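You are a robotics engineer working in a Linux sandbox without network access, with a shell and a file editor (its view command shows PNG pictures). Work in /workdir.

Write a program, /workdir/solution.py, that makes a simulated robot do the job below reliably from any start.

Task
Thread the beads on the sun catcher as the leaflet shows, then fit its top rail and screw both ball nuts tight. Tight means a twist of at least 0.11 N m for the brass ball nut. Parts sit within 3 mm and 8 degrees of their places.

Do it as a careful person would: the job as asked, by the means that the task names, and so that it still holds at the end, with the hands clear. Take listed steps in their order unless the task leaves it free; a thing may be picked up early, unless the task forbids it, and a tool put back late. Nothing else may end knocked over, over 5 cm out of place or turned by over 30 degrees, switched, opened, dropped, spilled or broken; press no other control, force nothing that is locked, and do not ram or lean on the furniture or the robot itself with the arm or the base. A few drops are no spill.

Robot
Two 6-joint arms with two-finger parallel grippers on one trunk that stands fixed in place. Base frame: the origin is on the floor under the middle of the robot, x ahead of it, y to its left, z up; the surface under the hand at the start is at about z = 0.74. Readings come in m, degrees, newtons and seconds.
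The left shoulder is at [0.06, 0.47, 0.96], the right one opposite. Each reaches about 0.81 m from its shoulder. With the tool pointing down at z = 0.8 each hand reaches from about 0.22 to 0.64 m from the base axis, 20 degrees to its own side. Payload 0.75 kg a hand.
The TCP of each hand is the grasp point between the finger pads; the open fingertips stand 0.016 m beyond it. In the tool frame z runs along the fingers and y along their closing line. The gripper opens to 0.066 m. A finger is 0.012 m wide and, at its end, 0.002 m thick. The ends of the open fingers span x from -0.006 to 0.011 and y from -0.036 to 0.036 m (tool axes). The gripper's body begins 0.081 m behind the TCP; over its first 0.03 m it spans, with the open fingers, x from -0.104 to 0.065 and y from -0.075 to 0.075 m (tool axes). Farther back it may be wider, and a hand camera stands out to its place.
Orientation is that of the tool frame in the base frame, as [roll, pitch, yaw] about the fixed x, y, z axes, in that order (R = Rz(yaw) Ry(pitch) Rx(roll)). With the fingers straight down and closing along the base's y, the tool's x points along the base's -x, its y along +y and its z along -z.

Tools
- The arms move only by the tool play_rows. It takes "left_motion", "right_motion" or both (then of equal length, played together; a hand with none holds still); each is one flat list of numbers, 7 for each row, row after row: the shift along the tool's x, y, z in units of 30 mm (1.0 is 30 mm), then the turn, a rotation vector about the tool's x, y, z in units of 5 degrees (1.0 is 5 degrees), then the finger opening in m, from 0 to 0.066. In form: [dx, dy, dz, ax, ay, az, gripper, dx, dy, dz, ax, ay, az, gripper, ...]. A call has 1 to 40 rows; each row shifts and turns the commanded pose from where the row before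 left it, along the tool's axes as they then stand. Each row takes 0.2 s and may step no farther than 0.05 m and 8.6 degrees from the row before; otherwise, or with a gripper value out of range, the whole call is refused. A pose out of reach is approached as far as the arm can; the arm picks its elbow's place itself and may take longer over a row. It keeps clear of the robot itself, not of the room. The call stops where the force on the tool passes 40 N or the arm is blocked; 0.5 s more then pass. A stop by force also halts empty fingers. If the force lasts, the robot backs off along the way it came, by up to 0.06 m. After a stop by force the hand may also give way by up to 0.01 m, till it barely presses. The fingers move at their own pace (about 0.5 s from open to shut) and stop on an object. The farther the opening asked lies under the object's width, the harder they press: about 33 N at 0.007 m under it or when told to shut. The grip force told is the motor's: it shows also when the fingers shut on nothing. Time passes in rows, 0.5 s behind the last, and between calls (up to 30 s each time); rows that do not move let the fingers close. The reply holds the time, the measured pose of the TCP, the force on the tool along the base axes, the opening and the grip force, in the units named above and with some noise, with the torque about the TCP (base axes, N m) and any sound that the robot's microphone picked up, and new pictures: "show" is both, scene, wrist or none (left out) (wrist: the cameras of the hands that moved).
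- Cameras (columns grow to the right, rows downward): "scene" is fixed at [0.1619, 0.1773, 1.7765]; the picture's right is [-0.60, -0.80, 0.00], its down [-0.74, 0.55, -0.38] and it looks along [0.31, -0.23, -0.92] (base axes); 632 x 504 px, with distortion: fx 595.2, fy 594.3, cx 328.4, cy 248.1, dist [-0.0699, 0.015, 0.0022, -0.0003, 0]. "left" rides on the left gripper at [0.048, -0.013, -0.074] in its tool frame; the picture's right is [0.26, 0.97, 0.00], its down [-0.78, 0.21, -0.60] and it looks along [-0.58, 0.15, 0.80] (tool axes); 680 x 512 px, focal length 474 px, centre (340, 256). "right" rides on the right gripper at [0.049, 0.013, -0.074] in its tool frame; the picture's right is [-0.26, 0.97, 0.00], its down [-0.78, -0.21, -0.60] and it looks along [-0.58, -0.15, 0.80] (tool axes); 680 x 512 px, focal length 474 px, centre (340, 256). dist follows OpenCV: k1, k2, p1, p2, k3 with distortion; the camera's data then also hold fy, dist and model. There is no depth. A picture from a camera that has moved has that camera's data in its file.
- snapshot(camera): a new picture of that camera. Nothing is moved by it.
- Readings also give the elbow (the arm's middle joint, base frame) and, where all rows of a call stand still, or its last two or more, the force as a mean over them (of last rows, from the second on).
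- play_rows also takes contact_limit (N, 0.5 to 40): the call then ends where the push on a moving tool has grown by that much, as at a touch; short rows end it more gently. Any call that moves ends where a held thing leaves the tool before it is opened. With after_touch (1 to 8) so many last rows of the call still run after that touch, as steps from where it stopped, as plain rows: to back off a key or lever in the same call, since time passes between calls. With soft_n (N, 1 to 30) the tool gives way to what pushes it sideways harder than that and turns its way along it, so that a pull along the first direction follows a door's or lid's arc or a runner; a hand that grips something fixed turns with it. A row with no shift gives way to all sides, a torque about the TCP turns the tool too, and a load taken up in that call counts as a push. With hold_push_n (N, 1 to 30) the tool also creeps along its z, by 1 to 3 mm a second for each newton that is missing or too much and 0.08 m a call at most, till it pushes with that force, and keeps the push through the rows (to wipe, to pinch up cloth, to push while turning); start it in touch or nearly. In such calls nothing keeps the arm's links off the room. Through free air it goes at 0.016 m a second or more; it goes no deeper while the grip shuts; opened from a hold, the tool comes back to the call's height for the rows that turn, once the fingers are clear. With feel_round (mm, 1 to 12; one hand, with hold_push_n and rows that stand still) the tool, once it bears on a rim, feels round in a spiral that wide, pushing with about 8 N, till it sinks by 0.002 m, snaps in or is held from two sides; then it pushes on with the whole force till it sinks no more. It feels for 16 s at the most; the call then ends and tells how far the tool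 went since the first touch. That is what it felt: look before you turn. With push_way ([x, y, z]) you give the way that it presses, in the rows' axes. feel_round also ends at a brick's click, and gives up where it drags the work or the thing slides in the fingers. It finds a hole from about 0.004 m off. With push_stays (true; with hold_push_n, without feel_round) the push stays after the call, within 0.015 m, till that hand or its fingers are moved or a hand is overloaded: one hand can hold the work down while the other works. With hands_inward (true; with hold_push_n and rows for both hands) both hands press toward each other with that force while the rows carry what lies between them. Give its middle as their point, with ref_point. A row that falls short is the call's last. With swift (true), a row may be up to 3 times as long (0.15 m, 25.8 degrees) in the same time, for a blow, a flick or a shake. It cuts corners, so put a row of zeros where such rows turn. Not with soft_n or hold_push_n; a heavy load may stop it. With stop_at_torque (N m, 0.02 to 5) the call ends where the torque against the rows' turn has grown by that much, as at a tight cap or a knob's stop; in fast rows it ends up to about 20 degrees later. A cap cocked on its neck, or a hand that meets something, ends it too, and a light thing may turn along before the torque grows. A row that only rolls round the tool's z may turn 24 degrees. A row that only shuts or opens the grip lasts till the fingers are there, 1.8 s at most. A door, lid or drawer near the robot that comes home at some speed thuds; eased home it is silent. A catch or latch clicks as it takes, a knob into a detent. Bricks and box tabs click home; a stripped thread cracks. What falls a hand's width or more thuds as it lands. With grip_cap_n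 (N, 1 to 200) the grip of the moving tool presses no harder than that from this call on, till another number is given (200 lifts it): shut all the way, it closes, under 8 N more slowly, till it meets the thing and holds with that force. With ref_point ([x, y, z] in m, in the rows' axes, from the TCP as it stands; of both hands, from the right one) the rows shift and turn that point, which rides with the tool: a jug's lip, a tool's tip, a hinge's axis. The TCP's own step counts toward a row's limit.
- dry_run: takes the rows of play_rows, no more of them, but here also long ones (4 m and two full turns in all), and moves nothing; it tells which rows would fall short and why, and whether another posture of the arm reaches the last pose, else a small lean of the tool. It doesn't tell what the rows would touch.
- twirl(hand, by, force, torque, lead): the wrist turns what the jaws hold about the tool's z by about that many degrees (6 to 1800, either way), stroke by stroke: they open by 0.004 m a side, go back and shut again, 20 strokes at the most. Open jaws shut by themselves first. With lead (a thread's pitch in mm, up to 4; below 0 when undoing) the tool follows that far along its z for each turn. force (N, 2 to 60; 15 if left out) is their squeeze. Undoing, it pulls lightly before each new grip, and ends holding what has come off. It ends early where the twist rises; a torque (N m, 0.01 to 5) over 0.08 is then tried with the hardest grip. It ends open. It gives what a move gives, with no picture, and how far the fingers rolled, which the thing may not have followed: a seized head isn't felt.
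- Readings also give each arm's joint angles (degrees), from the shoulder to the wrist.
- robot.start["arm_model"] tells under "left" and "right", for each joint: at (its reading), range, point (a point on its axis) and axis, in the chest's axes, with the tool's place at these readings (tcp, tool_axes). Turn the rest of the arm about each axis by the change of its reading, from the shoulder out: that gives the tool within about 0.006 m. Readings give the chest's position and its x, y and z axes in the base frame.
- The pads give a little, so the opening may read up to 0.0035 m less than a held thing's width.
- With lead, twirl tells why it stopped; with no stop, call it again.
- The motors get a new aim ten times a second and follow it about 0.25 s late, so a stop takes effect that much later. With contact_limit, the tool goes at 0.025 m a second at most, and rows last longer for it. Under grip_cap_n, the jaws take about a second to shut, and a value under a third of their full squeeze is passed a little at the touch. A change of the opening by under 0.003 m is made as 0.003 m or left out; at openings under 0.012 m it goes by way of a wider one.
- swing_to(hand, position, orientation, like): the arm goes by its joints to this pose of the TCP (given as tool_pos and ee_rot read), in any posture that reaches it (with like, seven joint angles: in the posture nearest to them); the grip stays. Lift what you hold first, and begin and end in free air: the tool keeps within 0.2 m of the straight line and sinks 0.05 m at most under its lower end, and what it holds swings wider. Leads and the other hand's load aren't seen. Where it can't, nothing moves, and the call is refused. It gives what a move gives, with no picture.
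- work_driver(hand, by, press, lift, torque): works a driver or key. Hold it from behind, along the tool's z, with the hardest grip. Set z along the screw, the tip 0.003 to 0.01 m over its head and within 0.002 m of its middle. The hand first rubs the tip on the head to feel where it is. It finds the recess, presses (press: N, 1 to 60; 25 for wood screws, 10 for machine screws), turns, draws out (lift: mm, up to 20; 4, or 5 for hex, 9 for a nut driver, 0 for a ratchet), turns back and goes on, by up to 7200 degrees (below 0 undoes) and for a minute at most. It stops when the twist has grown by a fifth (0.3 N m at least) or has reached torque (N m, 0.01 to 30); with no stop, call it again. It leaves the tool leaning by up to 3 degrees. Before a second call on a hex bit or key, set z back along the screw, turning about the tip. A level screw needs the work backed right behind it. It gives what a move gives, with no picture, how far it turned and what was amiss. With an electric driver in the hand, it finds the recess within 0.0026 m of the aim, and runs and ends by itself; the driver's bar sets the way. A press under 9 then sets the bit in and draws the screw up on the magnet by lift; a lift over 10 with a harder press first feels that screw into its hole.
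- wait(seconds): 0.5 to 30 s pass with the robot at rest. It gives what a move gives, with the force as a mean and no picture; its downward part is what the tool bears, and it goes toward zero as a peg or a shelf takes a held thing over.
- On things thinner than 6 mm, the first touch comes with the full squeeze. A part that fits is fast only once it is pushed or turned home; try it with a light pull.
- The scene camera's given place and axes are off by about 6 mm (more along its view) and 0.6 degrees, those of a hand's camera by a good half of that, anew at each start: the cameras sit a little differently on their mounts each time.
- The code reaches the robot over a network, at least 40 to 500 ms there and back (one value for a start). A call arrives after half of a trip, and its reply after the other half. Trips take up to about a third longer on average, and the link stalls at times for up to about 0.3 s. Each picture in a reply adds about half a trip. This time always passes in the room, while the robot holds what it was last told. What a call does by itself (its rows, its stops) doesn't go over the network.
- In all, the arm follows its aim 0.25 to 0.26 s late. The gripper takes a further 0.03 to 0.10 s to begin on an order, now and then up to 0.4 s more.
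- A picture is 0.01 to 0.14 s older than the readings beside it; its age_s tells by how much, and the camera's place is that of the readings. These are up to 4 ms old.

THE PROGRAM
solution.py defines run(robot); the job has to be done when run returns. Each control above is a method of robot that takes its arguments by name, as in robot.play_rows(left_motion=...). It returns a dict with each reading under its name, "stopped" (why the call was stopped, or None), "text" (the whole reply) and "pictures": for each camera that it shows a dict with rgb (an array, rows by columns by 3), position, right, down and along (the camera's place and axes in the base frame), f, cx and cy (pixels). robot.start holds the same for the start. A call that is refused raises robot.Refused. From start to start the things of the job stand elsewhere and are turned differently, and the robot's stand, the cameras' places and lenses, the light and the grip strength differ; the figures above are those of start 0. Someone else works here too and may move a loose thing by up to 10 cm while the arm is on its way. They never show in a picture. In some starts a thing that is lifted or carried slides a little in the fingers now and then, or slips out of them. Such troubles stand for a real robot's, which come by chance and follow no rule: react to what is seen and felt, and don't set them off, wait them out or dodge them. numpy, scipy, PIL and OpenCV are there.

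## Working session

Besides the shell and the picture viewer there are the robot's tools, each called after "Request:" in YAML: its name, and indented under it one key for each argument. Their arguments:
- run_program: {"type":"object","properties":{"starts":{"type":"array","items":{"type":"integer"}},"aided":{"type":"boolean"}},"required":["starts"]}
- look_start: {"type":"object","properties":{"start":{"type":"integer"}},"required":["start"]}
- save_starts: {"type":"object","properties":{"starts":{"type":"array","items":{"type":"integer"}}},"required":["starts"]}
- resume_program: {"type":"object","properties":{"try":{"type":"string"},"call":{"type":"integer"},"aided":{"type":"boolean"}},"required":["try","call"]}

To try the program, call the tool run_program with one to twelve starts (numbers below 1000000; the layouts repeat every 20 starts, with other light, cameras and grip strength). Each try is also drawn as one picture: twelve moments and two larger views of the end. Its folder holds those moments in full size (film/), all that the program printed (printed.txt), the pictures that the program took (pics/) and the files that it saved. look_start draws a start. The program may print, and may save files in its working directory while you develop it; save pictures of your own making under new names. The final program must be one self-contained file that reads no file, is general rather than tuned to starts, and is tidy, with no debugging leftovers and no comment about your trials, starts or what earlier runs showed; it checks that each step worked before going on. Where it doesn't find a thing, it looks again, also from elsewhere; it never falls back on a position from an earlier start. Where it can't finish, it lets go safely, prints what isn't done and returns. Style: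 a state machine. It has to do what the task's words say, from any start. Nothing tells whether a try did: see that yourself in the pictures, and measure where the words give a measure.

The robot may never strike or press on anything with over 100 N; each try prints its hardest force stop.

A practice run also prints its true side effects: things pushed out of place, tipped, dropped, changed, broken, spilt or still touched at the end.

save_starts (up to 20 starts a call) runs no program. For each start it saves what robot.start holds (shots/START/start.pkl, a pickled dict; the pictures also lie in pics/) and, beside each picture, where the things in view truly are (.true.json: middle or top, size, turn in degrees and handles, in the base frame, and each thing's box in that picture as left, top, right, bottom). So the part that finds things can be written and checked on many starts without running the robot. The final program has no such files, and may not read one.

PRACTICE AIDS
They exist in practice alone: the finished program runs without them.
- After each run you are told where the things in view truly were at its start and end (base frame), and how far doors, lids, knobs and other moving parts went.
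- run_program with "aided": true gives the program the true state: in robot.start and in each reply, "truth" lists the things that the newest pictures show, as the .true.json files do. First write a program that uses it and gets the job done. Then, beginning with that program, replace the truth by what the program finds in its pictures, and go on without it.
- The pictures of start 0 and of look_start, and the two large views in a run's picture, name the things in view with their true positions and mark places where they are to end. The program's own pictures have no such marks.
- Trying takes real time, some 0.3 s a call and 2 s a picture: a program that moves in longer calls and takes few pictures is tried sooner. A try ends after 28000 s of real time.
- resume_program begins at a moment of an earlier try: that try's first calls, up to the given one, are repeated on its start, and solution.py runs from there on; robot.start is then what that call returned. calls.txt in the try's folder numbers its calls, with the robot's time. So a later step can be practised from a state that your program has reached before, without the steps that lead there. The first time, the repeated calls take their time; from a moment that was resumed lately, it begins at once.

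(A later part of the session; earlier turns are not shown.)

```bash
cd /workdir && ls && wc -l src/* && ls runs | tail -20
```

```text
base.py
build.py
cal0.py
e1.py
e2.py
e3.py
e4.py
e5.py
ed.py
err.py
err2.py
fing.py
geo.py
lib.py
mont.py
pics
prof.py
runs
shots
solution.py
src
start0
t1.py
t10.py
t11.py
t12.py
t2.py
t3.py
t4.py
t5.py
t6.py
t7.py
t8.py
t9.py
tips.py
tmp
vis0.py
  164 src/a_geometry.py
   98 src/b_shapes.py
  238 src/c_vision.py
  355 src/d_arm.py
   70 src/dev.py
  103 src/e_parts.py
  147 src/f_room.py
  266 src/g_plans.py
  203 src/h_worker.py
  358 src/i_job.py
 2002 total
012_start11
012_start12
012_start13
012_start14
012_start15
012_start16
012_start17
012_start18
012_start2
012_start5
012_start8
013_start0
014_start0
015_start0
016_start0
017_start0
018_start0
019_start0
020_start0
020_start5
```

```bash
cd /workdir && cat src/a_geometry.py src/b_shapes.py src/c_vision.py
```

```text
"""Assembles the bead sun catcher: beads, top rail and both ball nuts.

Both arms first calibrate themselves on the sun catcher's frame. From then on
every part is located by fitting its outline to the hand cameras' pictures, on
the table and again in the fingers. A state machine (class Job) does the steps
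of the leaflet in order and checks each one before it goes on.

Lengths are in metres unless marked MM, angles in degrees.
"""
from collections import namedtuple
from functools import lru_cache

import cv2
import numpy as np
from scipy.spatial import ConvexHull
from scipy.spatial.distance import cdist
from scipy.spatial.transform import Rotation

MM = 1e-3
UP = np.array([0.0, 0.0, 1.0])
TABLE = 0.74
FELT = TABLE + 5 * MM
SAFE = 0.935  # A tool at this height clears the frame, also with a part in its fingers.

# The leaflet's layers from the bottom up, as colours on the three rods.
PATTERN = (("blue", "green", "blue"),
           ("green", "yellow", "green"),
           ("yellow", "orange", "yellow"),
           ("red", "blue", "red"),
           ("purple", "red", "purple"))


class Trouble(Exception):
    """A step did not work as expected."""


# ---------------------------------------------------------------- geometry

def turn_y(angle):
    c, s = np.cos(np.radians(angle)), np.sin(np.radians(angle))
    return np.array([[c, 0, s], [0, 1, 0], [-s, 0, c]])


def turn_z(angle):
    c, s = np.cos(np.radians(angle)), np.sin(np.radians(angle))
    return np.array([[c, -s, 0], [s, c, 0], [0, 0, 1]])


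def turn(vector):
    return cv2.Rodrigues(np.radians(np.asarray(vector, float)))[0]


def turn_of(matrix):
    return Rotation.from_matrix(matrix).as_rotvec(degrees=True)


def unit(vector):
    return vector / max(np.linalg.norm(vector), 1e-12)


def length(vector):
    return np.linalg.norm(vector, axis=-1)


def angle_between(a, b):
    return np.degrees(np.arccos(np.clip(unit(a) @ unit(b), -1, 1)))


def heading(vector):
    return np.degrees(np.arctan2(vector[1], vector[0]))


def wrap(angle, period=360):
    return (angle + period / 2) % period - period / 2


def swing(a, b):
    """The least turn that takes direction a to direction b."""
    axis = np.cross(a, b)
    if length(axis) < 1e-9:
        axis = np.cross(a, [0.6, 0.8, 0.0])
    return turn(unit(axis) * angle_between(a, b))


def pointing(azimuth, tilt=0.0):
    """Tool axes with the fingers down, then raised by tilt toward azimuth."""
    return turn_z(azimuth) @ turn_y(-tilt) @ np.diag([-1.0, 1.0, -1.0])


class Pose(namedtuple("Pose", "p R")):
    """A place p and axes R (as columns)."""

    def out(self, points):
        return np.asarray(points) @ self.R.T + self.p

    def into(self, points):
        return (np.asarray(points) - self.p) @ self.R

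    def __matmul__(self, other):
        return Pose(self.out(other.p), self.R @ other.R)

    def inverse(self):
        return Pose(-self.p @ self.R, self.R.T)

    def shifted(self, by):
        return Pose(self.p + by, self.R)

    def backed(self, distance):
        return self.shifted(-self.R[:, 2] * distance)

    def nudged(self, step):
        """Turned by step[:3] about its own origin and shifted by step[3:] mm."""
        return Pose(self.p + step[3:] * MM, turn(step[:3]) @ self.R)

    def step_to(self, other):
        return np.r_[turn_of(other.R @ self.R.T), (other.p - self.p) / MM]

    @property
    def axis(self):
        return self.R[:, 2]


def upright(point, yaw=0.0):
    return Pose(np.array(point, float), turn_z(yaw))


def spread(turns, shifts, axes=np.eye(3)):
    """Covariance of a pose step from deviations (degrees, mm) along axes."""
    basis = np.kron(np.eye(2), axes)
    return basis @ np.diag(np.r_[np.broadcast_to(turns, 3), np.broadcast_to(shifts, 3)] ** 2.0) @ basis.T


class Linkage:
    """Closed-form kinematics of one arm."""

    UPPER = np.array([0.0595, 0.0, 0.3])
    FORE = 0.3
    HAND = 0.1998

    def __init__(self, model, chest):
        self.shoulder = np.array(model["point"][1]) + chest
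        self.sense = np.sign(model["axis"][0][2])

    def forward(self, q):
        R = turn_z(self.sense * q[0]) @ turn_y(q[1])
        p = self.shoulder + R @ self.UPPER
        R = R @ turn_y(q[2])
        p = p + R[:, 2] * self.FORE
        R = R @ turn_z(self.sense * q[3]) @ turn_y(q[4]) @ turn_z(self.sense * q[5])
        return Pose(p + R[:, 2] * self.HAND, R)

    def inverse(self, pose):
        """Joint angles for a pose; beyond reach, those of the stretched arm."""
        wrist = pose.p - pose.axis * self.HAND - self.shoulder
        upper = length(self.UPPER)
        crank = np.arctan2(self.UPPER[0], self.UPPER[2])
        cosine = (wrist @ wrist - upper ** 2 - self.FORE ** 2) / (2 * upper * self.FORE)
        bend = np.arccos(np.clip(cosine, -1, 1))
        lean = (np.arctan2(np.hypot(wrist[0], wrist[1]), wrist[2]) - crank
                - np.arctan2(self.FORE * np.sin(bend), upper + self.FORE * np.cos(bend)))
        waist, lean, elbow = heading(wrist), np.degrees(lean), np.degrees(bend + crank)
        M = (turn_z(waist) @ turn_y(lean + elbow)).T @ pose.R
        return np.array([self.sense * waist, lean, elbow, self.sense * heading(M[:, 2]),
                         angle_between(M[:, 2], UP), self.sense * heading([-M[2, 0], M[2, 1]])])


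# ------------------------------------------------------------------ shapes

# A convex piece of a thing. tone: the mix of R, G, B that is higher on it than around it.
# hides: it covers other outlines. trust: its outline counts only above this z.
# facing: it shows only from above (1) or from below (-1). mark: it lies on another piece, which doesn't hide it.
Solid = namedtuple("Solid", "points tone hides trust facing mark", defaults=(True, -1.0, 0, False))

TONES = {"brass": (0.3, 0.7, -1.25), "walnut": (0.45, -1.1, 0.0), "dark": (-0.4, -0.4, -0.2),
         "blue": (-1.0, 0.0, 1.0), "green": (-1.0, 1.2, -0.2), "purple": (0.2, -1.2, 1.0),
         "red": (1.0, -1.15, 0.0), "orange": (1.0, -0.6, -0.6), "yellow": (0.5, 0.5, -1.2)}


def lathe(profile, x=0.0, count=32):
    """Points of a body turned about z from (radius, z) pairs in mm."""
    a = np.arange(count) * 2 * np.pi / count
    return np.vstack([np.c_[x + r * np.cos(a), r * np.sin(a), np.full(count, z)] for r, z in profile]) * MM


def slab(size, middle_z, rounding):
    """Points of a box with rounded edges, from measures in mm."""
    a, e = np.meshgrid(*[np.linspace(0, np.pi / 2, 4)] * 2)
    corner = np.c_[(np.cos(e) * np.cos(a)).ravel(), (np.cos(e) * np.sin(a)).ravel(), np.sin(e).ravel()]
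    corner = corner * rounding + np.array(size) / 2 - rounding
    signs = [(x, y, z) for x in (1, -1) for y in (1, -1) for z in (1, -1)]
    return (np.vstack([corner * s for s in signs]) + [0, 0, middle_z]) * MM


# The frame, in mm from the middle of its underside; x runs along its row of rods.
BASE = (220, 70, 22)
RODS, ROD_TOP = (-40, 0, 40), 132.2
POSTS, SHOULDER, STUD_TOP = (-88, 88), 124.7, 143.3


def stud_shape(x, foot):
    return Solid(lathe([(2.8, foot), (2.8, STUD_TOP - 1.45), (1.73, STUD_TOP)], x), TONES["brass"])


FRAME = ([Solid(slab(BASE, 11, 3.6), TONES["walnut"], False, 8 * MM)]
         + [Solid(lathe([(1.74, 22), (1.74, ROD_TOP - 2.2), (1.06, ROD_TOP)], x, 16), TONES["brass"]) for x in RODS]
         + [Solid(lathe([(5.16, 22), (5.16, SHOULDER)], x), TONES["brass"]) for x in POSTS]
         + [stud_shape(x, SHOULDER) for x in POSTS])


def finger_shape(opening, back=-14.0):
    """Both fingers in the tool's axes, from their tips to z = back (mm)."""
    tip = np.array([[x, y, 15.8] for x in (-1.34, 8.65) for y in (-0.06, 1.52)])
    root = np.array([[x, y, -14.0] for x in (-11.0, 14.2) for y in (2.4, 15.9)])
    root = tip + (root - tip) * (15.8 - back) / 29.8
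    points = np.vstack([tip, root]) * MM + [0, opening / 2, 0]
    return [Solid(points * [1, side, 1], TONES["dark"], True, -8 * MM) for side in (1, -1)]


def opening_mark(radius, z, tone, x=0.0):
    """The dark mouth of a hole; it faces up if z is positive."""
    tone = -0.5 * np.array(tone) + 0.7 * np.array(TONES["dark"])
    return Solid(lathe([(radius, z)], x, 24), tuple(tone), False, facing=np.sign(z), mark=True)


def bead_shape(colour, profile):
    """A bead about its middle, from the profile of its upper half. A bicone's far half only mirrors the floor."""
    halves = [lathe([(r, side * z) for r, z in profile], count=48) for side in (1, -1)]
    body = ([Solid(half, TONES[colour], False, facing=side) for half, side in zip(halves, (1, -1))]
            if profile is BICONE else [Solid(np.vstack(halves), TONES[colour])])
    return body + [opening_mark(2.56, z, TONES[colour]) for z in (9.1, -9.1)]


def arc(radius, height, low, high, middle=0.0):
    """A profile along an ellipse about z = middle."""
    angles = np.linspace(np.arcsin((low - middle) / height), np.arcsin((high - middle) / height), 12)
    return [(radius * np.cos(a), middle + height * np.sin(a)) for a in angles]


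# The loose parts about their middles. Beads and nuts have z along their holes, the rail has x along its length.
BALL = arc(10.55, 11.3, 0, 9.9)
BICONE = [(11.35, -0.4), (11.35, 0.4), (5.1, 9.9)]
BARREL = [(9.13 - 1.83 * (z / 9.9) ** 2, z) for z in np.linspace(0, 9.9, 6)]
RAIL = (204, 22, 10)
SHAPES = {"blue": bead_shape("blue", BALL), "yellow": bead_shape("yellow", BALL),
          "orange": bead_shape("orange", arc(12.63, 11.04, 0, 9.9)), "red": bead_shape("red", BARREL),
          "green": bead_shape("green", BICONE), "purple": bead_shape("purple", BICONE),
          "nut": [Solid(lathe(arc(9.1, 9.11, -2, 12.6, 3.5), count=48), TONES["brass"]),
                  Solid(lathe([(7.6, -12.65), (8.2, -12.05), (8.2, 0)], count=48), TONES["brass"]),
                  opening_mark(3.14, -12.15, TONES["brass"])],
          "rail": [Solid(slab(RAIL, 0, 1.5), TONES["walnut"], True, -3 * MM)]
          + [opening_mark(3.47 if x in POSTS else 2.76, 5, (0, 0, 0), x) for x in POSTS + RODS]}

# The leaflet's stages. Each step puts a part's middle at x and z of the frame, in mm.
# A nut is first started on its stud; "twist" then runs it down and tightens it.
Step = namedtuple("Step", "kind x z")
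BEAD, NUT = 19.8, 25.3
RAIL_TOP = SHOULDER + RAIL[2]
STAGES = ([[Step(colour, x, BASE[2] + BEAD * (layer + 0.5)) for x, colour in zip(RODS, colours)]
           for layer, colours in enumerate(PATTERN)]
          + [[Step("rail", 0, RAIL_TOP - RAIL[2] / 2)],
             [Step("nut", x, STUD_TOP - 2 + NUT / 2) for x in POSTS],
             [Step("twist", x, RAIL_TOP + NUT / 2) for x in POSTS]])


# ------------------------------------------------------------------ vision

class View:
    """One picture of a hand camera, with the camera's and the tool's pose."""

    def __init__(self, arm, picture):
        self.arm, self.joints, self.opening = arm, arm.joints, arm.opening
        self.rgb = np.ascontiguousarray(picture["rgb"])
        self.image = self.rgb.astype(np.float32)
        self.size = np.array(self.rgb.shape[1::-1])
        self.focal = picture["f"]
        self.centre = np.array([picture["cx"], picture["cy"]]) - 0.5
        self.locate()
        self.blocked = np.zeros(self.rgb.shape[:2], np.uint8)
        for finger in finger_shape(self.opening, -52):
            self.block(self.tool.out(finger.points))
        for side in (1, -1):
            knuckle = slab((50, 50, 20), -52, 0) + [-2 * MM, side * (self.opening / 2 + 31 * MM), 0]
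            self.block(self.tool.out(knuckle))

    def locate(self):
        """Takes the poses from the arm's calibration as it now stands."""
        self.tool = self.arm.tool_at(self.joints)
        self.camera = self.tool @ self.arm.mount()

    def block(self, points, margin=2):
        """Marks the picture of a convex body as hidden."""
        hull = cv2.convexHull(np.clip(self.project(points), -5000, 5000).astype(np.float32)).round().astype(np.int32)
        cv2.fillConvexPoly(self.blocked, hull, 1)
        cv2.polylines(self.blocked, [hull], True, 1, 2 * margin + 1)

    def project(self, points):
        local = self.camera.into(points)
        return local[..., :2] / np.maximum(local[..., 2:], 2 * MM) * self.focal + self.centre

    def ray(self, pixel):
        return unit(self.camera.R @ np.r_[(np.asarray(pixel) - self.centre) / self.focal, 1.0])

    def on_level(self, pixel, z):
        ray = self.ray(pixel)
        return self.camera.p + ray * (z - self.camera.p[2]) / min(ray[2], -1e-3)

    def sample(self, layer, pixels):
        """A layer's values at an array of pixels."""
        shape = pixels.shape[:-1]
        grid = pixels.reshape(-1, shape[-1], 2).astype(np.float32)
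        values = cv2.remap(layer, grid, None, cv2.INTER_LINEAR, borderMode=cv2.BORDER_REPLICATE)
        return values.reshape(shape + layer.shape[2:])

    def table_colour(self):
        """The colour that the table's wood has in this picture."""
        colours = self.image[::6, ::6][self.blocked[::6, ::6] == 0]
        r, g, b = colours.T
        wood = colours[(g > 0.78 * r) & (g < r) & (b > 0.65 * g) & (b < 0.92 * g) & (g > 100)]
        return np.median(wood, axis=0) if len(wood) > 100 else np.array([205.0, 180.0, 145.0])

    def shows(self, pixels):
        """Which pixels lie in the picture and aren't hidden."""
        inside = np.all((pixels > 2) & (pixels < self.size - 3), axis=-1)
        at = np.clip(pixels.round(), 0, self.size - 1).astype(int)
        return inside & (self.blocked[at[..., 1], at[..., 0]] == 0)


Outline = namedtuple("Outline", "points pixels normals piece")
Fit = namedtuple("Fit", "pose info found expected")


def outline_of(view, shape, pose, gap):
    """Samples, gap pixels apart, of the edges that a shape should show in a view."""
    eye = pose.into(view.camera.p)
    parts, hulls = [], {}
    for index, solid in enumerate(shape):
        if solid.facing and unit(eye - solid.points.mean(axis=0))[2] * solid.facing < (0.25 if solid.mark else -0.2):
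            continue
        points = solid.points
        depth = view.camera.into(pose.out(points))[:, 2]
        if depth.max() < 20 * MM:
            continue
        if depth.min() < 10 * MM:
            near, far = depth < 10 * MM, np.argmax(depth)
            share = (10 * MM - depth[near]) / (depth[far] - depth[near])
            points = points.copy()
            points[near] += (points[far] - points[near]) * share[:, None]
            depth = np.maximum(depth, 10 * MM)
        pixels = view.project(pose.out(points))
        corners = cv2.convexHull(pixels.astype(np.float32), returnPoints=False)[:, 0]
        following = np.roll(corners, -1)
        sides = pixels[following] - pixels[corners]
        spans = np.maximum(length(sides), 1e-9)
        normals = np.c_[sides[:, 1], -sides[:, 0]] / spans[:, None]
        if solid.hides:
            hulls[index] = normals, np.sum(pixels[corners] * normals, axis=1)
        run = np.r_[0, np.cumsum(spans)]
        marks = np.arange(gap / 2, run[-1], gap)
        k = np.searchsorted(run, marks) - 1
        share = (marks - run[k]) / spans[k]
        a, b = corners[k], following[k]
        deep = share * depth[a] / (share * depth[a] + (1 - share) * depth[b])
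        spots = points[a] + (points[b] - points[a]) * deep[:, None]
        rows = np.c_[spots, pixels[a] + sides[k] * share[:, None], normals[k], np.full(len(k), index)]
        parts.append(rows[spots[:, 2] > solid.trust])
    rows = np.vstack(parts) if parts else np.zeros((0, 8))
    rows = rows[view.shows(rows[:, 3:5])]
    flat = np.array([solid.mark for solid in shape])
    for index, (normals, offsets) in hulls.items():
        outside = np.max(rows[:, 3:5] @ normals.T - offsets, axis=1) > 2.5
        rows = rows[outside | (rows[:, 7] == index) | flat[rows[:, 7].astype(int)]]
    return Outline(rows[:, :3], rows[:, 3:5], rows[:, 5:7], rows[:, 7].astype(int))


def find_edges(view, shape, outline, reach):
    """The best edge within reach pixels of each sample, and its weight."""
    steps = np.arange(-reach - 3, reach + 3.01, 0.5)
    along = outline.normals[:, ::-1] * [-1, 1]
    line = outline.pixels[:, None] + outline.normals[:, None] * steps[:, None]
    colours = sum(view.sample(view.image, line + along[:, None] * side) for side in (-1.2, 0, 1.2)) / 3
    tones = np.array([solid.tone for solid in shape])[outline.piece]
    kernel = np.array([[0.35, 0.8, 1, 0.7, 0, -0.7, -1, -0.8, -0.35]]) / 2.85
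    fall = cv2.filter2D(np.einsum("nsc,nc->ns", colours, tones), -1, kernel)[:, 5:-5]
    steps = steps[5:-5]
    best = np.argmax(fall[:, 1:-1] * np.exp(-0.5 * (steps[1:-1] / reach) ** 2), axis=1) + 1
    before, peak, after = (fall[np.arange(len(best)), best + k] for k in (-1, 0, 1))
    offset = steps[best] + 0.25 * np.clip((before - after) / np.minimum(before - 2 * peak + after, -1e-6), -1, 1)
    edges = outline.pixels + outline.normals * offset[:, None]
    good = (peak >= before) & (peak >= after) & (peak > 8) & view.shows(edges)
    return edges, good * np.clip(peak / 30, 0, 1)


def fit_shape(views, shape, prior, covariance, reaches=(10, 6, 4, 2.5, 2.5), start=None, gap=4.0):
    """Fits a shape's pose to the edges in some views, given a prior pose and its covariance.

    found and expected count, per piece, the samples that met an edge and those in view.
    """
    stiffness = np.zeros((7, 7))
    stiffness[:6, :6], stiffness[6, 6] = np.linalg.inv(covariance), 1 / 0.3 ** 2
    step = np.r_[prior.step_to(start) if start else np.zeros(6), 0.0]
    info = np.zeros((7, 7))
    found, expected = np.zeros((2, len(shape)))
    for reach in reaches:
        matches = []
        for view in views:
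            outline = outline_of(view, shape, prior.nudged(step[:6]), gap)
            if len(outline.piece):
                matches.append((view, outline, *find_edges(view, shape, outline, reach)))
        for round_ in range(4):
            pose = prior.nudged(step[:6])
            scale = max(0.7, reach / (1.5 + 1.3 * round_))
            info, pull = np.zeros((7, 7)), np.zeros(7)
            found, expected = np.zeros((2, len(shape)))
            for view, outline, edges, weights in matches:
                points = pose.out(outline.points)
                local = view.camera.into(points)
                miss = np.sum((view.project(points) - edges) * outline.normals, axis=1) + step[6]
                slope = np.c_[outline.normals, -np.sum(outline.normals * local[:, :2], axis=1) / local[:, 2]]
                slope = slope * (view.focal / local[:, 2:]) @ view.camera.R.T
                rates = np.c_[np.radians(np.cross(points - pose.p, slope)), slope * MM, np.ones(len(miss))]
                weight = weights / (1 + (miss / scale) ** 2) ** 2 / (1.5 * scale) ** 2
                info += rates.T @ (rates * weight[:, None])
                pull += rates.T @ (weight * miss)
                found += np.bincount(outline.piece, (weights > 0) & (abs(miss) < 1.3), len(shape))
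                expected += np.bincount(outline.piece, minlength=len(shape))
            step -= np.linalg.solve(info + stiffness, pull + stiffness @ step)
    info = info[:6, :6] - np.outer(info[:6, 6], info[6, :6]) / (info[6, 6] + stiffness[6, 6])
    return Fit(prior.nudged(step[:6]), info, found, expected)


def support(fit, pieces=slice(None), least=12):
    """The share of a fit's visible outline that lies on edges."""
    return fit.found[pieces].sum() / max(fit.expected[pieces].sum(), least)


def level_grid(x_range, y_range, z, cell):
    x, y = np.meshgrid(np.arange(*x_range, cell), np.arange(*y_range, cell), indexing="ij")
    return np.stack([x, y, np.full_like(x, z)], axis=-1)


def box_kernel(size, yaw, cell, extent):
    """A picture of a rectangle of this size, turned by yaw, with soft edges."""
    n = int(extent / cell)
    offsets = level_grid((-n, n + 1), (-n, n + 1), 0.0, 1.0) * cell @ turn_z(yaw)
    depth = np.min(np.array(size) / 2 - abs(offsets[..., :2]), axis=-1)
    return np.clip(depth / cell + 0.5, 0, 1).astype(np.float32)


class Plan:
    """What some views show at one height, as seen from above. Colours are told in shares of the table's."""

    # Lowest and highest hue, least saturation and least brightness.
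    PAINTS = {"red": (-14, 13, 0.33, 0.45), "orange": (17, 31, 0.62, 0.62), "gold": (35, 58, 0.52, 0.3),
              "green": (90, 160, 0.25, 0.15), "blue": (200, 245, 0.3, 0.15), "purple": (255, 305, 0.22, 0.15)}

    def __init__(self, views, z, cell=2 * MM, x_range=(0.14, 0.78), y_range=(-0.66, 0.52)):
        self.cell, self.grid = cell, level_grid(x_range, y_range, z, cell)
        pixels = [view.project(self.grid) for view in views]
        self.shown = np.array([view.shows(at) for view, at in zip(views, pixels)])
        self.seen = self.shown.any(axis=0)
        colours = np.float32([view.sample(cv2.GaussianBlur(view.image, (0, 0), 1.0), at) / view.table_colour()
                              for view, at in zip(views, pixels)])
        self.r, self.g, self.b = np.moveaxis(colours, -1, 0)
        hsv = [cv2.cvtColor(layer * np.float32([0.8, 0.7, 0.55]), cv2.COLOR_RGB2HSV) for layer in colours]
        hue, self.saturation, self.value = np.moveaxis(hsv, -1, 0)
        self.hue = (hue + 30) % 360 - 30

    def share(self, masks):
        """For each cell, the share of the views that show it in which it is masked."""
        return np.float32((masks & self.shown).sum(axis=0) / np.maximum(self.shown.sum(axis=0), 1))

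    @property
    def walnut(self):
        r, g, b = self.r, self.g, self.b
        return (g < 0.76) & (r > 1.07 * g) & (r < 1.7 * g) & (b > 0.7 * g) & (r > 0.2)

    def painted(self, paint):
        low, high, saturation, value = self.PAINTS[paint]
        return self.shown & (self.hue > low) & (self.hue < high) & (self.saturation > saturation) & (self.value > value)

    def density(self, paint):
        """How much of a bead-sized patch around each cell has this paint."""
        return cv2.GaussianBlur(self.share(self.painted(paint)), (0, 0), 6 * MM / self.cell)

    def boxes(self, masks, size, yaws, rim, count=1):
        """The likeliest poses of a rectangle that the masks fill, with none of them in a rim around it."""
        evidence = (2 * self.share(masks) - 1) * self.seen
        extent = length(np.add(size, 2 * rim)) / 2
        scores = []
        for yaw in yaws:
            inner = box_kernel(size, yaw, self.cell, extent)
            band = box_kernel(np.add(size, 2 * rim), yaw, self.cell, extent) - inner
            scores.append(cv2.filter2D(evidence, -1, inner / inner.sum() - 0.6 * band / band.sum(),
                                       borderType=cv2.BORDER_CONSTANT))
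        scores, poses = np.array(scores), []
        while len(poses) < count and scores.max() > 0.55:
            k, i, j = np.unravel_index(np.argmax(scores), scores.shape)
            poses.append(upright(self.grid[i, j], yaws[k]))
            scores[:, length(self.grid - self.grid[i, j]) < 0.06] = 0
        return poses
```

```bash
cd /workdir && cat src/d_arm.py src/e_parts.py
```

```text
# -------------------------------------------------------------------- arms

class Link:
    """The robot and its newest reply."""

    def __init__(self, robot):
        self.robot, self.reply = robot, robot.start

    def call(self, control, **arguments):
        try:
            self.reply = getattr(self.robot, control)(**arguments)
        except self.robot.Refused as refusal:
            raise Trouble(f"{control} was refused: {refusal}") from refusal
        return self.reply


class Arm:
    """One arm, moved and read in true coordinates.

    errors holds what separates the readings from the truth: six joint offsets,
    the shoulder's shift, and the camera's turn and shift on its mount.
    """

    ERROR_SPREAD = np.array([1.0, 0.4, 0.4, 2.5, 2.5, 2.0, 6, 6, 3, 0.5, 0.5, 0.5, 4, 4, 4])
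    LOW = np.array([-110, -35, 33, -120, 14, -171])
    HIGH = np.array([110, 68, 150, 120, 121, 171])
    SAG = np.array([0, 0.6, 0.3, 0, 0.1, 0])
    WIDE = 0.066
    REACH = 0.585

    def __init__(self, link, side):
        self.link, self.side = link, side
        start = link.reply
        self.linkage = Linkage(start["arm_model"][side], np.array(start["chest position"]))
        self.errors = np.zeros(15)
        self.command, self.grip, self.offsets = self.reading, self.WIDE, []
        place = self.linkage.shoulder * [1, 0.88, 1] + [0.27, 0, 0.05]
        self.home = Pose(place, pointing(self.bearing(place)))
        picture = start["pictures"][side]
        axes = Rotation.from_matrix(np.c_[picture["right"], picture["down"], picture["along"]]).as_matrix()
        self.given_mount = self.reading.inverse() @ Pose(np.array(picture["position"]), axes)

    def read(self, name):
        return self.link.reply[f"{self.side}_{name}"]

    @property
    def reading(self):
        return Pose(np.array(self.read("tool_pos")), Rotation.from_euler("xyz", self.read("ee_rot"), True).as_matrix())

    @property
    def joints(self):
        return self.linkage.inverse(self.reading)

    @property
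    def opening(self):
        return self.read("opening")

    @property
    def tool(self):
        return self.tool_at(self.joints)

    @property
    def aim(self):
        """Where the tool should come to rest, unloaded, under the present command."""
        return self.tool_at(self.linkage.inverse(self.command) + self.SAG)

    def tool_at(self, joints):
        return self.linkage.forward(joints + self.errors[:6]).shifted(self.errors[6:9] * MM)

    def joints_for(self, pose):
        return self.linkage.inverse(pose.shifted(-self.errors[6:9] * MM)) - self.errors[:6]

    def mount(self):
        return self.given_mount.nudged(self.errors[9:])

    def ease(self, pose):
        """How many degrees the nearest joint keeps from its limit; below 0 out of reach."""
        q = self.joints_for(pose)
        return min(np.min(q - self.LOW), np.min(self.HIGH - q))

    def bearing(self, point):
        return heading(point - self.linkage.shoulder)

    def reachable(self, pose):
        """A pose, drawn in a little where the arm wouldn't reach it."""
        wrist = pose.backed(Linkage.HAND).p - self.linkage.shoulder - self.errors[6:9] * MM
        excess = length(wrist[:2]) - np.sqrt(self.REACH ** 2 - wrist[2] ** 2)
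        return pose.shifted(-unit(wrist * [1, 1, 0]) * np.clip(excess, 0, 0.05))

    def above(self, pose):
        return self.reachable(pose.shifted(UP * max(SAFE - pose.p[2], 0)))

    def behind(self, pose):
        """The pose from which to look at what the fingers would hold at a pose."""
        return self.reachable(pose.backed(0.055))

    def aimed_at(self, point, azimuth, tilt, distance):
        """The tool pose from which the camera has a point in the clear part of its picture."""
        axes, mount = pointing(azimuth, tilt), self.mount()
        return Pose(point - axes @ (mount.p + unit(np.array([-0.46, 0, 0.89])) * distance), axes)

    def way(self, a, b, step):
        """Joint angles along the straight way from pose a to pose b."""
        qa, qb = self.joints_for(a), self.joints_for(b)
        twist = turn_of(b.R @ a.R.T)
        by_joints = length(twist) > 25
        angle = max(length(twist), by_joints * np.max(abs(qb - qa)[3:]))
        count = int(np.ceil(max(length(b.p - a.p) / step, angle / min(7.0, 700 * step), 1e-6)))
        way = []
        for share in np.arange(1, count + 1) / count:
            between = qa + (qb - qa) * share
            axes = self.tool_at(between).R if by_joints else turn(twist * share) @ a.R
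            q = self.joints_for(Pose(a.p + (b.p - a.p) * share, axes))
            way.append(q if q[2] > min(qa[2], qb[2], 26) - 1 else between)
        return way

    def rows_to(self, command):
        """Rows from the commanded pose to a new one."""
        twist = turn_of(self.command.R.T @ command.R)
        shift = command.p - self.command.p
        count = int(max(length(shift) / 0.049, length(twist) / 8.5)) + 1
        rows = [[*(shift / count @ self.command.R @ turn(twist * k / count) / 0.03), *(twist / count / 5), self.grip]
                for k in range(count)]
        self.command = command
        return rows

    def still(self, count):
        return [[0.0] * 6 + [self.grip]] * count

    def play(self, rows, **options):
        """Plays rows; returns why they stopped short, or None."""
        for first in range(0, len(rows), 40):
            motion = [float(value) for row in rows[first:first + 40] for value in row]
            reply = self.link.call("play_rows", **{f"{self.side}_motion": motion}, **options)
            short = any("out of reach" in name for name in reply)
            if reply["stopped"] or short:
                self.command = self.reading
                return reply["stopped"] or "out of reach"
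        return None

    def move(self, *poses, step=0.035, rest=1, grip=None, **options):
        """Goes straight from pose to pose, to within some millimetres; returns why it stopped short, or None."""
        self.grip, self.offsets = self.grip if grip is None else grip, []
        here, rows = self.aim, []
        for pose in poses:
            for q in self.way(here, pose, step):
                rows += self.rows_to(self.linkage.forward(q - self.SAG))
            here = pose
            rows += self.still(rest if pose is poses[-1] else 1)
        return self.play(rows, **options)

    def go(self, *poses, **options):
        """A move that has to run to its end."""
        stopped = self.move(*poses, **options)
        if stopped:
            raise Trouble(f"the {self.side} arm stopped: {stopped}")

    def shift(self, *ways, step=0.02, rest=0, **options):
        """Shifts the commanded pose without turning it; returns why it stopped short, or None."""
        rows = []
        for way in ways:
            count = int(length(way) / step) + 1
            for _ in range(count):
                rows += self.rows_to(self.command.shifted(way / count))
            rows += self.still(rest if way is ways[-1] else 1)
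        return self.play(rows, **options)

    def hover(self, point, tolerance):
        """Brings the TCP over a point, and no more than 3 mm under or 1.3 mm over its height.

        The joints stick and slip, so small corrections are no use. The arm comes down again
        and again by the same way, each time aimed off by the mean of its offsets so far.
        """
        axes = turn_z(self.bearing(point))
        for attempt in range(18):
            leeway = tolerance * (1 + attempt / 18)
            miss = (self.tool.p - point) @ axes
            if self.offsets and length(miss[:2]) < leeway and miss[2] > -3 * MM:
                if miss[2] < 1.3 * MM:
                    break
                turning, ways = False, [-UP * miss[2]]
            else:
                turning = not self.offsets or bool(abs(miss[1]) > 0.7 * leeway)
                if self.offsets:
                    offset = np.mean([offset for offset, _ in self.offsets[-4:]], axis=0)
                    offset[1] = np.mean([offset[1] for offset, turned in self.offsets if turned][-4:])
                else:
                    offset = (self.tool.p - self.command.p) @ axes - [0, 0, 4 * MM]
                run_up = axes @ [0, 12 * MM * turning, 20 * MM]
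                way = ((point + UP * 0.7 * MM - self.command.p) @ axes - offset) * [1, turning, 1]
                ways = [axes @ way + run_up, -run_up]
            stopped = self.shift(*ways, step=0.012)
            if stopped:
                raise Trouble(f"the {self.side} arm stopped: {stopped}")
            self.offsets.append(((self.tool.p - self.command.p) @ axes, turning))
        note("hover", attempt, miss / MM)  # DEV

    def sink(self, z, press=5 * MM):
        """Goes straight down to a height, with the command at most press lower; returns the height that is left."""
        budget = self.tool.p[2] - z + press
        for extra in (1.5 * MM, 1 * MM, 1 * MM, 1 * MM):
            way = min(self.tool.p[2] - z + extra, budget)
            if way < extra + 1 * MM:
                break
            budget -= way
            if self.shift(-UP * way, step=0.006):
                break
        return self.tool.p[2] - z

    def rise_to(self, z):
        """Goes straight up or down under a load, which the soft joints take up only bit by bit."""
        for _ in range(10):
            miss = z - self.tool.p[2]
            if abs(miss) < 2 * MM or self.shift(UP * np.clip(miss + np.sign(miss) * 2 * MM, -0.02, 0.02), step=0.005):
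                break

    def twist(self, turns):
        """Turns the commanded pose about the TCP by a vector in the base's axes."""
        return self.play(self.rows_to(Pose(self.command.p, turn(turns) @ self.command.R)))

    @property
    def rolled(self):
        """The last joint's angle, counted as a nut is tightened."""
        return self.linkage.sense * self.joints[5]

    def roll(self, angle, rest=1, **options):
        """Rolls the tool about its own axis; returns why it stopped short, or None."""
        count, command, before = int(abs(angle) / 22) + 1, self.command, self.rolled
        self.command = Pose(command.p, command.R @ turn_z(angle))
        stopped = self.play([[0.0] * 5 + [angle / count / 5, self.grip]] * count + self.still(rest), **options)
        if stopped:
            self.play(self.rows_to(Pose(command.p, command.R @ turn_z(self.rolled - before))))
        return stopped

    def swing_to(self, pose):
        """Goes by the joints; afterwards the commanded pose is known exactly."""
        command = self.linkage.forward(self.joints_for(pose))
        angles = Rotation.from_matrix(command.R).as_euler("xyz", True)
        reply = self.link.call("swing_to", hand=self.side, position=command.p.tolist(), orientation=angles.tolist())
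        self.command = self.reading if reply["stopped"] else command

    def set_grip(self, opening, rest=3, **options):
        self.grip = opening
        return self.play(self.still(rest), **options)

    def look(self):
        """The picture that came with the last move, or else a new one."""
        if self.side not in (self.link.reply.get("pictures") or {}):
            self.play(self.still(1), show="wrist")
        return View(self, self.link.reply["pictures"][self.side])


class Calibration:
    """A Kalman filter over both arms' errors and the frame's place (x, y in mm) and yaw."""

    PER_PICTURE = spread(0.06, 0.2)

    def __init__(self, arms):
        self.arms = arms
        self.place, self.shape = np.array([450.0, -70.0, 0.0]), FRAME
        self.reset()

    def reset(self):
        self.covariance = np.diag(np.r_[Arm.ERROR_SPREAD, Arm.ERROR_SPREAD, 200, 200, 30] ** 2)

    def refine(self, finger_views, frame_views):
        """Goes through all pictures once more, now from a nearly right state."""
        errors = np.concatenate([arm.errors / arm.ERROR_SPREAD ** 2 for arm in self.arms])
        self.reset()
        for view in finger_views:
            self.see_fingers(view)
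        for view in frame_views:
            self.see_frame(view, (6, 4, 2.5, 2.5))
        self.shift(-self.covariance[:, :30] @ errors)

    @property
    def frame(self):
        return upright([*self.place[:2] * MM, TABLE], self.place[2])

    def put_frame(self, pose, shift, yaw):
        """Takes the frame to be at a new pose, known to so many mm and degrees."""
        self.place = np.r_[pose.p[:2] / MM, self.place[2] + wrap(heading(pose.R[:, 0]) - self.place[2], 180)]
        self.covariance[30:], self.covariance[:, 30:] = 0, 0
        self.loosen_frame(shift, yaw)

    def loosen_frame(self, shift, yaw):
        self.covariance[30:, 30:] += np.diag(np.square([shift, shift, yaw]))

    def shift(self, change):
        for index, arm in enumerate(self.arms):
            arm.errors = arm.errors + change[15 * index:15 * index + 15]
        self.place = self.place + change[30:]

    def absorb(self, view, shape, pose_of, accept, reaches, start=None):
        """Fits a shape whose pose follows from the state, and updates the state if accept(fit)."""
        def seen():
            return (view.arm.tool_at(view.joints) @ view.arm.mount()).inverse() @ pose_of()

        view.locate()
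        prior = view.camera @ seen()
        rates = np.zeros((6, 33))
        first = 15 * self.arms.index(view.arm)
        for index in [*range(first, first + 15), 30, 31, 32]:
            change = np.eye(33)[index] * 0.01
            self.shift(change)
            rates[:, index] = prior.step_to(view.camera @ seen()) / 0.01
            self.shift(-change)
        covariance = rates @ self.covariance @ rates.T + self.PER_PICTURE
        fit = fit_shape([view], shape, prior, covariance, reaches, start)
        if not accept(fit):
            return None
        stiffness = np.linalg.inv(covariance)
        gain = self.covariance @ rates.T
        self.shift(gain @ stiffness @ prior.step_to(fit.pose))
        self.covariance -= gain @ (stiffness - stiffness @ np.linalg.solve(stiffness + fit.info, stiffness)) @ gain.T
        view.locate()
        return fit

    def see_fingers(self, view):
        """Ties the camera's mount to the fingertips; returns whether they were found."""
        shape = finger_shape(view.opening)
        view.locate()
        view.blocked[:] = 0
        edges = cv2.GaussianBlur(view.image, (0, 0), 2.5) @ np.float32(TONES["dark"])
        outline = outline_of(view, shape, view.tool, 6)
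        shifts = np.array([(x, y, z) for x in range(-12, 13, 2) for y in range(-12, 13, 2) for z in range(-12, 13, 3)])
        shifts = shifts * MM @ view.camera.R.T
        pixels = view.project(view.tool.out(outline.points) + shifts[:, None])
        contrast = view.sample(edges, pixels - 4 * outline.normals) - view.sample(edges, pixels + 4 * outline.normals)
        start = view.tool.shifted(shifts[np.argmax(np.minimum(contrast, 50).sum(axis=1))])
        fit = self.absorb(view, shape, lambda: view.arm.tool_at(view.joints),
                          lambda fit: min(support(fit, 0), support(fit, 1)) > 0.6, (10, 6, 4, 2.5, 2.5), start)
        return fit is not None

    def see_frame(self, view, reaches=(10, 6, 4, 2.5, 2.5), least=50, start=None):
        """Updates the state from the frame's picture; returns whether it was found."""
        def accept(fit):
            return support(fit, slice(1, None), least) > 0.55 and support(fit, least=least) > 0.55

        return self.absorb(view, self.shape, lambda: self.frame, accept, reaches, start) is not None

    def find_frame(self, view, moved):
        """Searches a whole picture for the frame, which has either moved or is where the other arm saw it."""
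        place, covariance = self.place, self.covariance.copy()
        plan = Plan([view], TABLE + BASE[2] * MM, 5 * MM)
        for box in plan.boxes(plan.walnut, np.array(BASE[:2]) * MM, np.arange(-90, 90, 4), 28 * MM, 5):
            start = upright([*box.p[:2], TABLE], place[2] + wrap(heading(box.R[:, 0]) - place[2], 180))
            if moved:
                self.put_frame(start, 30, 8)
            if self.see_frame(view, (24, 16, 12, 8, 6, 4, 2.5, 2.5), 100, start):
                return True
            self.place, self.covariance = place, covariance.copy()
        return False


# ------------------------------------------------------------------- parts

def balls_along(a, b, radius):
    """Balls (x, y, z, radius) that cover a stick from a to b."""
    count = int(length(np.subtract(b, a)) / max(radius, 3 * MM)) + 2
    return np.c_[np.linspace(a, b, count), np.full(count, radius)]


def placed(balls, pose):
    return np.c_[pose.out(balls[:, :3]), balls[:, 3]]


def frame_balls(rods=RODS):
    sticks = ([((-99, y, 11), (99, y, 11), 13) for y in (-24, 0, 24)]
              + [((x, 0, 22), (x, 0, ROD_TOP - 2), 2) for x in rods]
              + [((x, 0, 22), (x, 0, STUD_TOP - 4), 5) for x in POSTS])
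    return np.vstack([balls_along(np.array(a) * MM, np.array(b) * MM, r * MM) for a, b, r in sticks])


class Part:
    """A bead, a nut or the rail."""

    def __init__(self, kind, pose):
        self.kind, self.pose, self.shape = kind, pose, SHAPES[kind]
        self.points = np.vstack([solid.points for solid in self.shape if not solid.mark])
        self.holes = np.array([solid.mark for solid in self.shape])
        self.width = 2 * self.points[:, 1].max()

    def __str__(self):
        return self.kind if self.kind in ("nut", "rail") else f"{self.kind} bead"

    @property
    def balls(self):
        if self.kind == "rail":
            return np.vstack([balls_along([-0.097, y, 0], [0.097, y, 0], 5.5 * MM) for y in (-6 * MM, 6 * MM)])
        if self.kind == "nut":
            return np.array([[0, 0, 3.5, 9.1], [0, 0, -6, 9.1]]) * MM
        return np.array([[0, 0, 0, self.width / 2]])

    @property
    def cover(self):
        """The part where it is, as a coarse solid that only hides other outlines."""
        points = self.points if self.kind == "rail" else self.points[::5]
        return Solid(self.pose.out(points * 1.04), (0, 0, 0), trust=np.inf)

    @property
    def stands(self):
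        return angle_between(self.pose.axis, UP) < 20

    def resting(self, point, axes, floor):
        """Its pose over a point when it rests on a floor with these axes."""
        return Pose(np.r_[point[:2], floor - np.min(self.points @ axes[2])], axes)

    def righted(self, pose):
        """The same pose, told with z upward where the part is alike both ways round."""
        flip = pose.axis[2] < 0 and self.kind != "nut"
        return Pose(pose.p, pose.R * [1, -1, -1]) if flip else pose

    def fit(self, views, prior, covariance, reaches=(12, 7, 4, 2.5, 2.5)):
        """A fit of the part and its merit; a hole counts more, as it tells most about the axis."""
        fit = fit_shape(views, self.shape, prior, covariance, reaches, gap=3.0)
        return fit, (1.5 * fit.found - 0.5 * fit.expected) @ (1 + self.holes)

    def best_fit(self, view, guesses, covariance):
        return max((self.fit([view], guess, covariance) for guess in guesses), key=lambda fit: fit[1])

    def centre_on_paint(self, view, floor):
        """The middle of the nearest patch of its colour, or None."""
        x, y = self.pose.p[:2]
        plan = Plan([view], floor + 11 * MM, MM, (x - 0.035, x + 0.035), (y - 0.035, y + 0.035))
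        density = plan.density("gold" if self.kind in ("nut", "yellow") else self.kind)
        nearness = np.exp(-0.5 * (length(plan.grid - self.pose.p) / 0.02) ** 2)
        best = np.unravel_index(np.argmax(density * nearness), density.shape)
        return plan.grid[best] if density[best] > 0.2 else None

    def locate(self, view, floor):
        """Finds the part near its last place, however it lies on the floor; returns whether it is there."""
        if self.kind == "rail":
            axes = turn_z(heading(self.pose.R[:, 0]))
            guesses = [self.resting(self.pose.p + axes @ [x * MM, y * MM, 0], axes, floor)
                       for x in (-5, 0, 5) for y in (-4, 0, 4)]
            self.pose = self.best_fit(view, guesses, spread((1, 1, 3), (4, 4, 1)))[0].pose
            return self.track(view, floor)
        middle = self.centre_on_paint(view, floor)
        if middle is None:
            return False
        leans, yaws = ((93,), range(0, 360, 20)) if self.kind == "nut" else ((56, 90, 124), range(0, 180, 30))
        lies = [np.eye(3), turn_y(180), self.pose.R] + [turn_z(yaw) @ turn_y(lean) for lean in leans for yaw in yaws]
        guesses = [self.resting(middle, axes, floor) for axes in lies]
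        guesses += [guesses[0].shifted(turn_z(yaw) @ [3 * MM, 0, 0]) for yaw in range(0, 360, 90)]
        self.pose = self.best_fit(view, guesses, spread(10, (4, 4, 1)))[0].pose
        return self.track(view, floor)

    def track(self, view, floor):
        """Refines the pose of a part on the floor; returns whether it is still there."""
        prior = self.resting(self.pose.p, self.pose.R, floor)
        turns = (0.5, 0.5, 2) if self.kind == "rail" else 6
        fit, _ = self.fit([view], prior, spread(turns, (2, 2, 0.7)), (8, 5, 3, 2.5))
        self.pose = self.righted(fit.pose)
        note("track", str(self), self.pose.p / MM, round(angle_between(self.pose.axis, UP)), fit.found, fit.expected, pose=self.pose, kind=self.kind)  # DEV
        return support(fit, least=60) > 0.4
```

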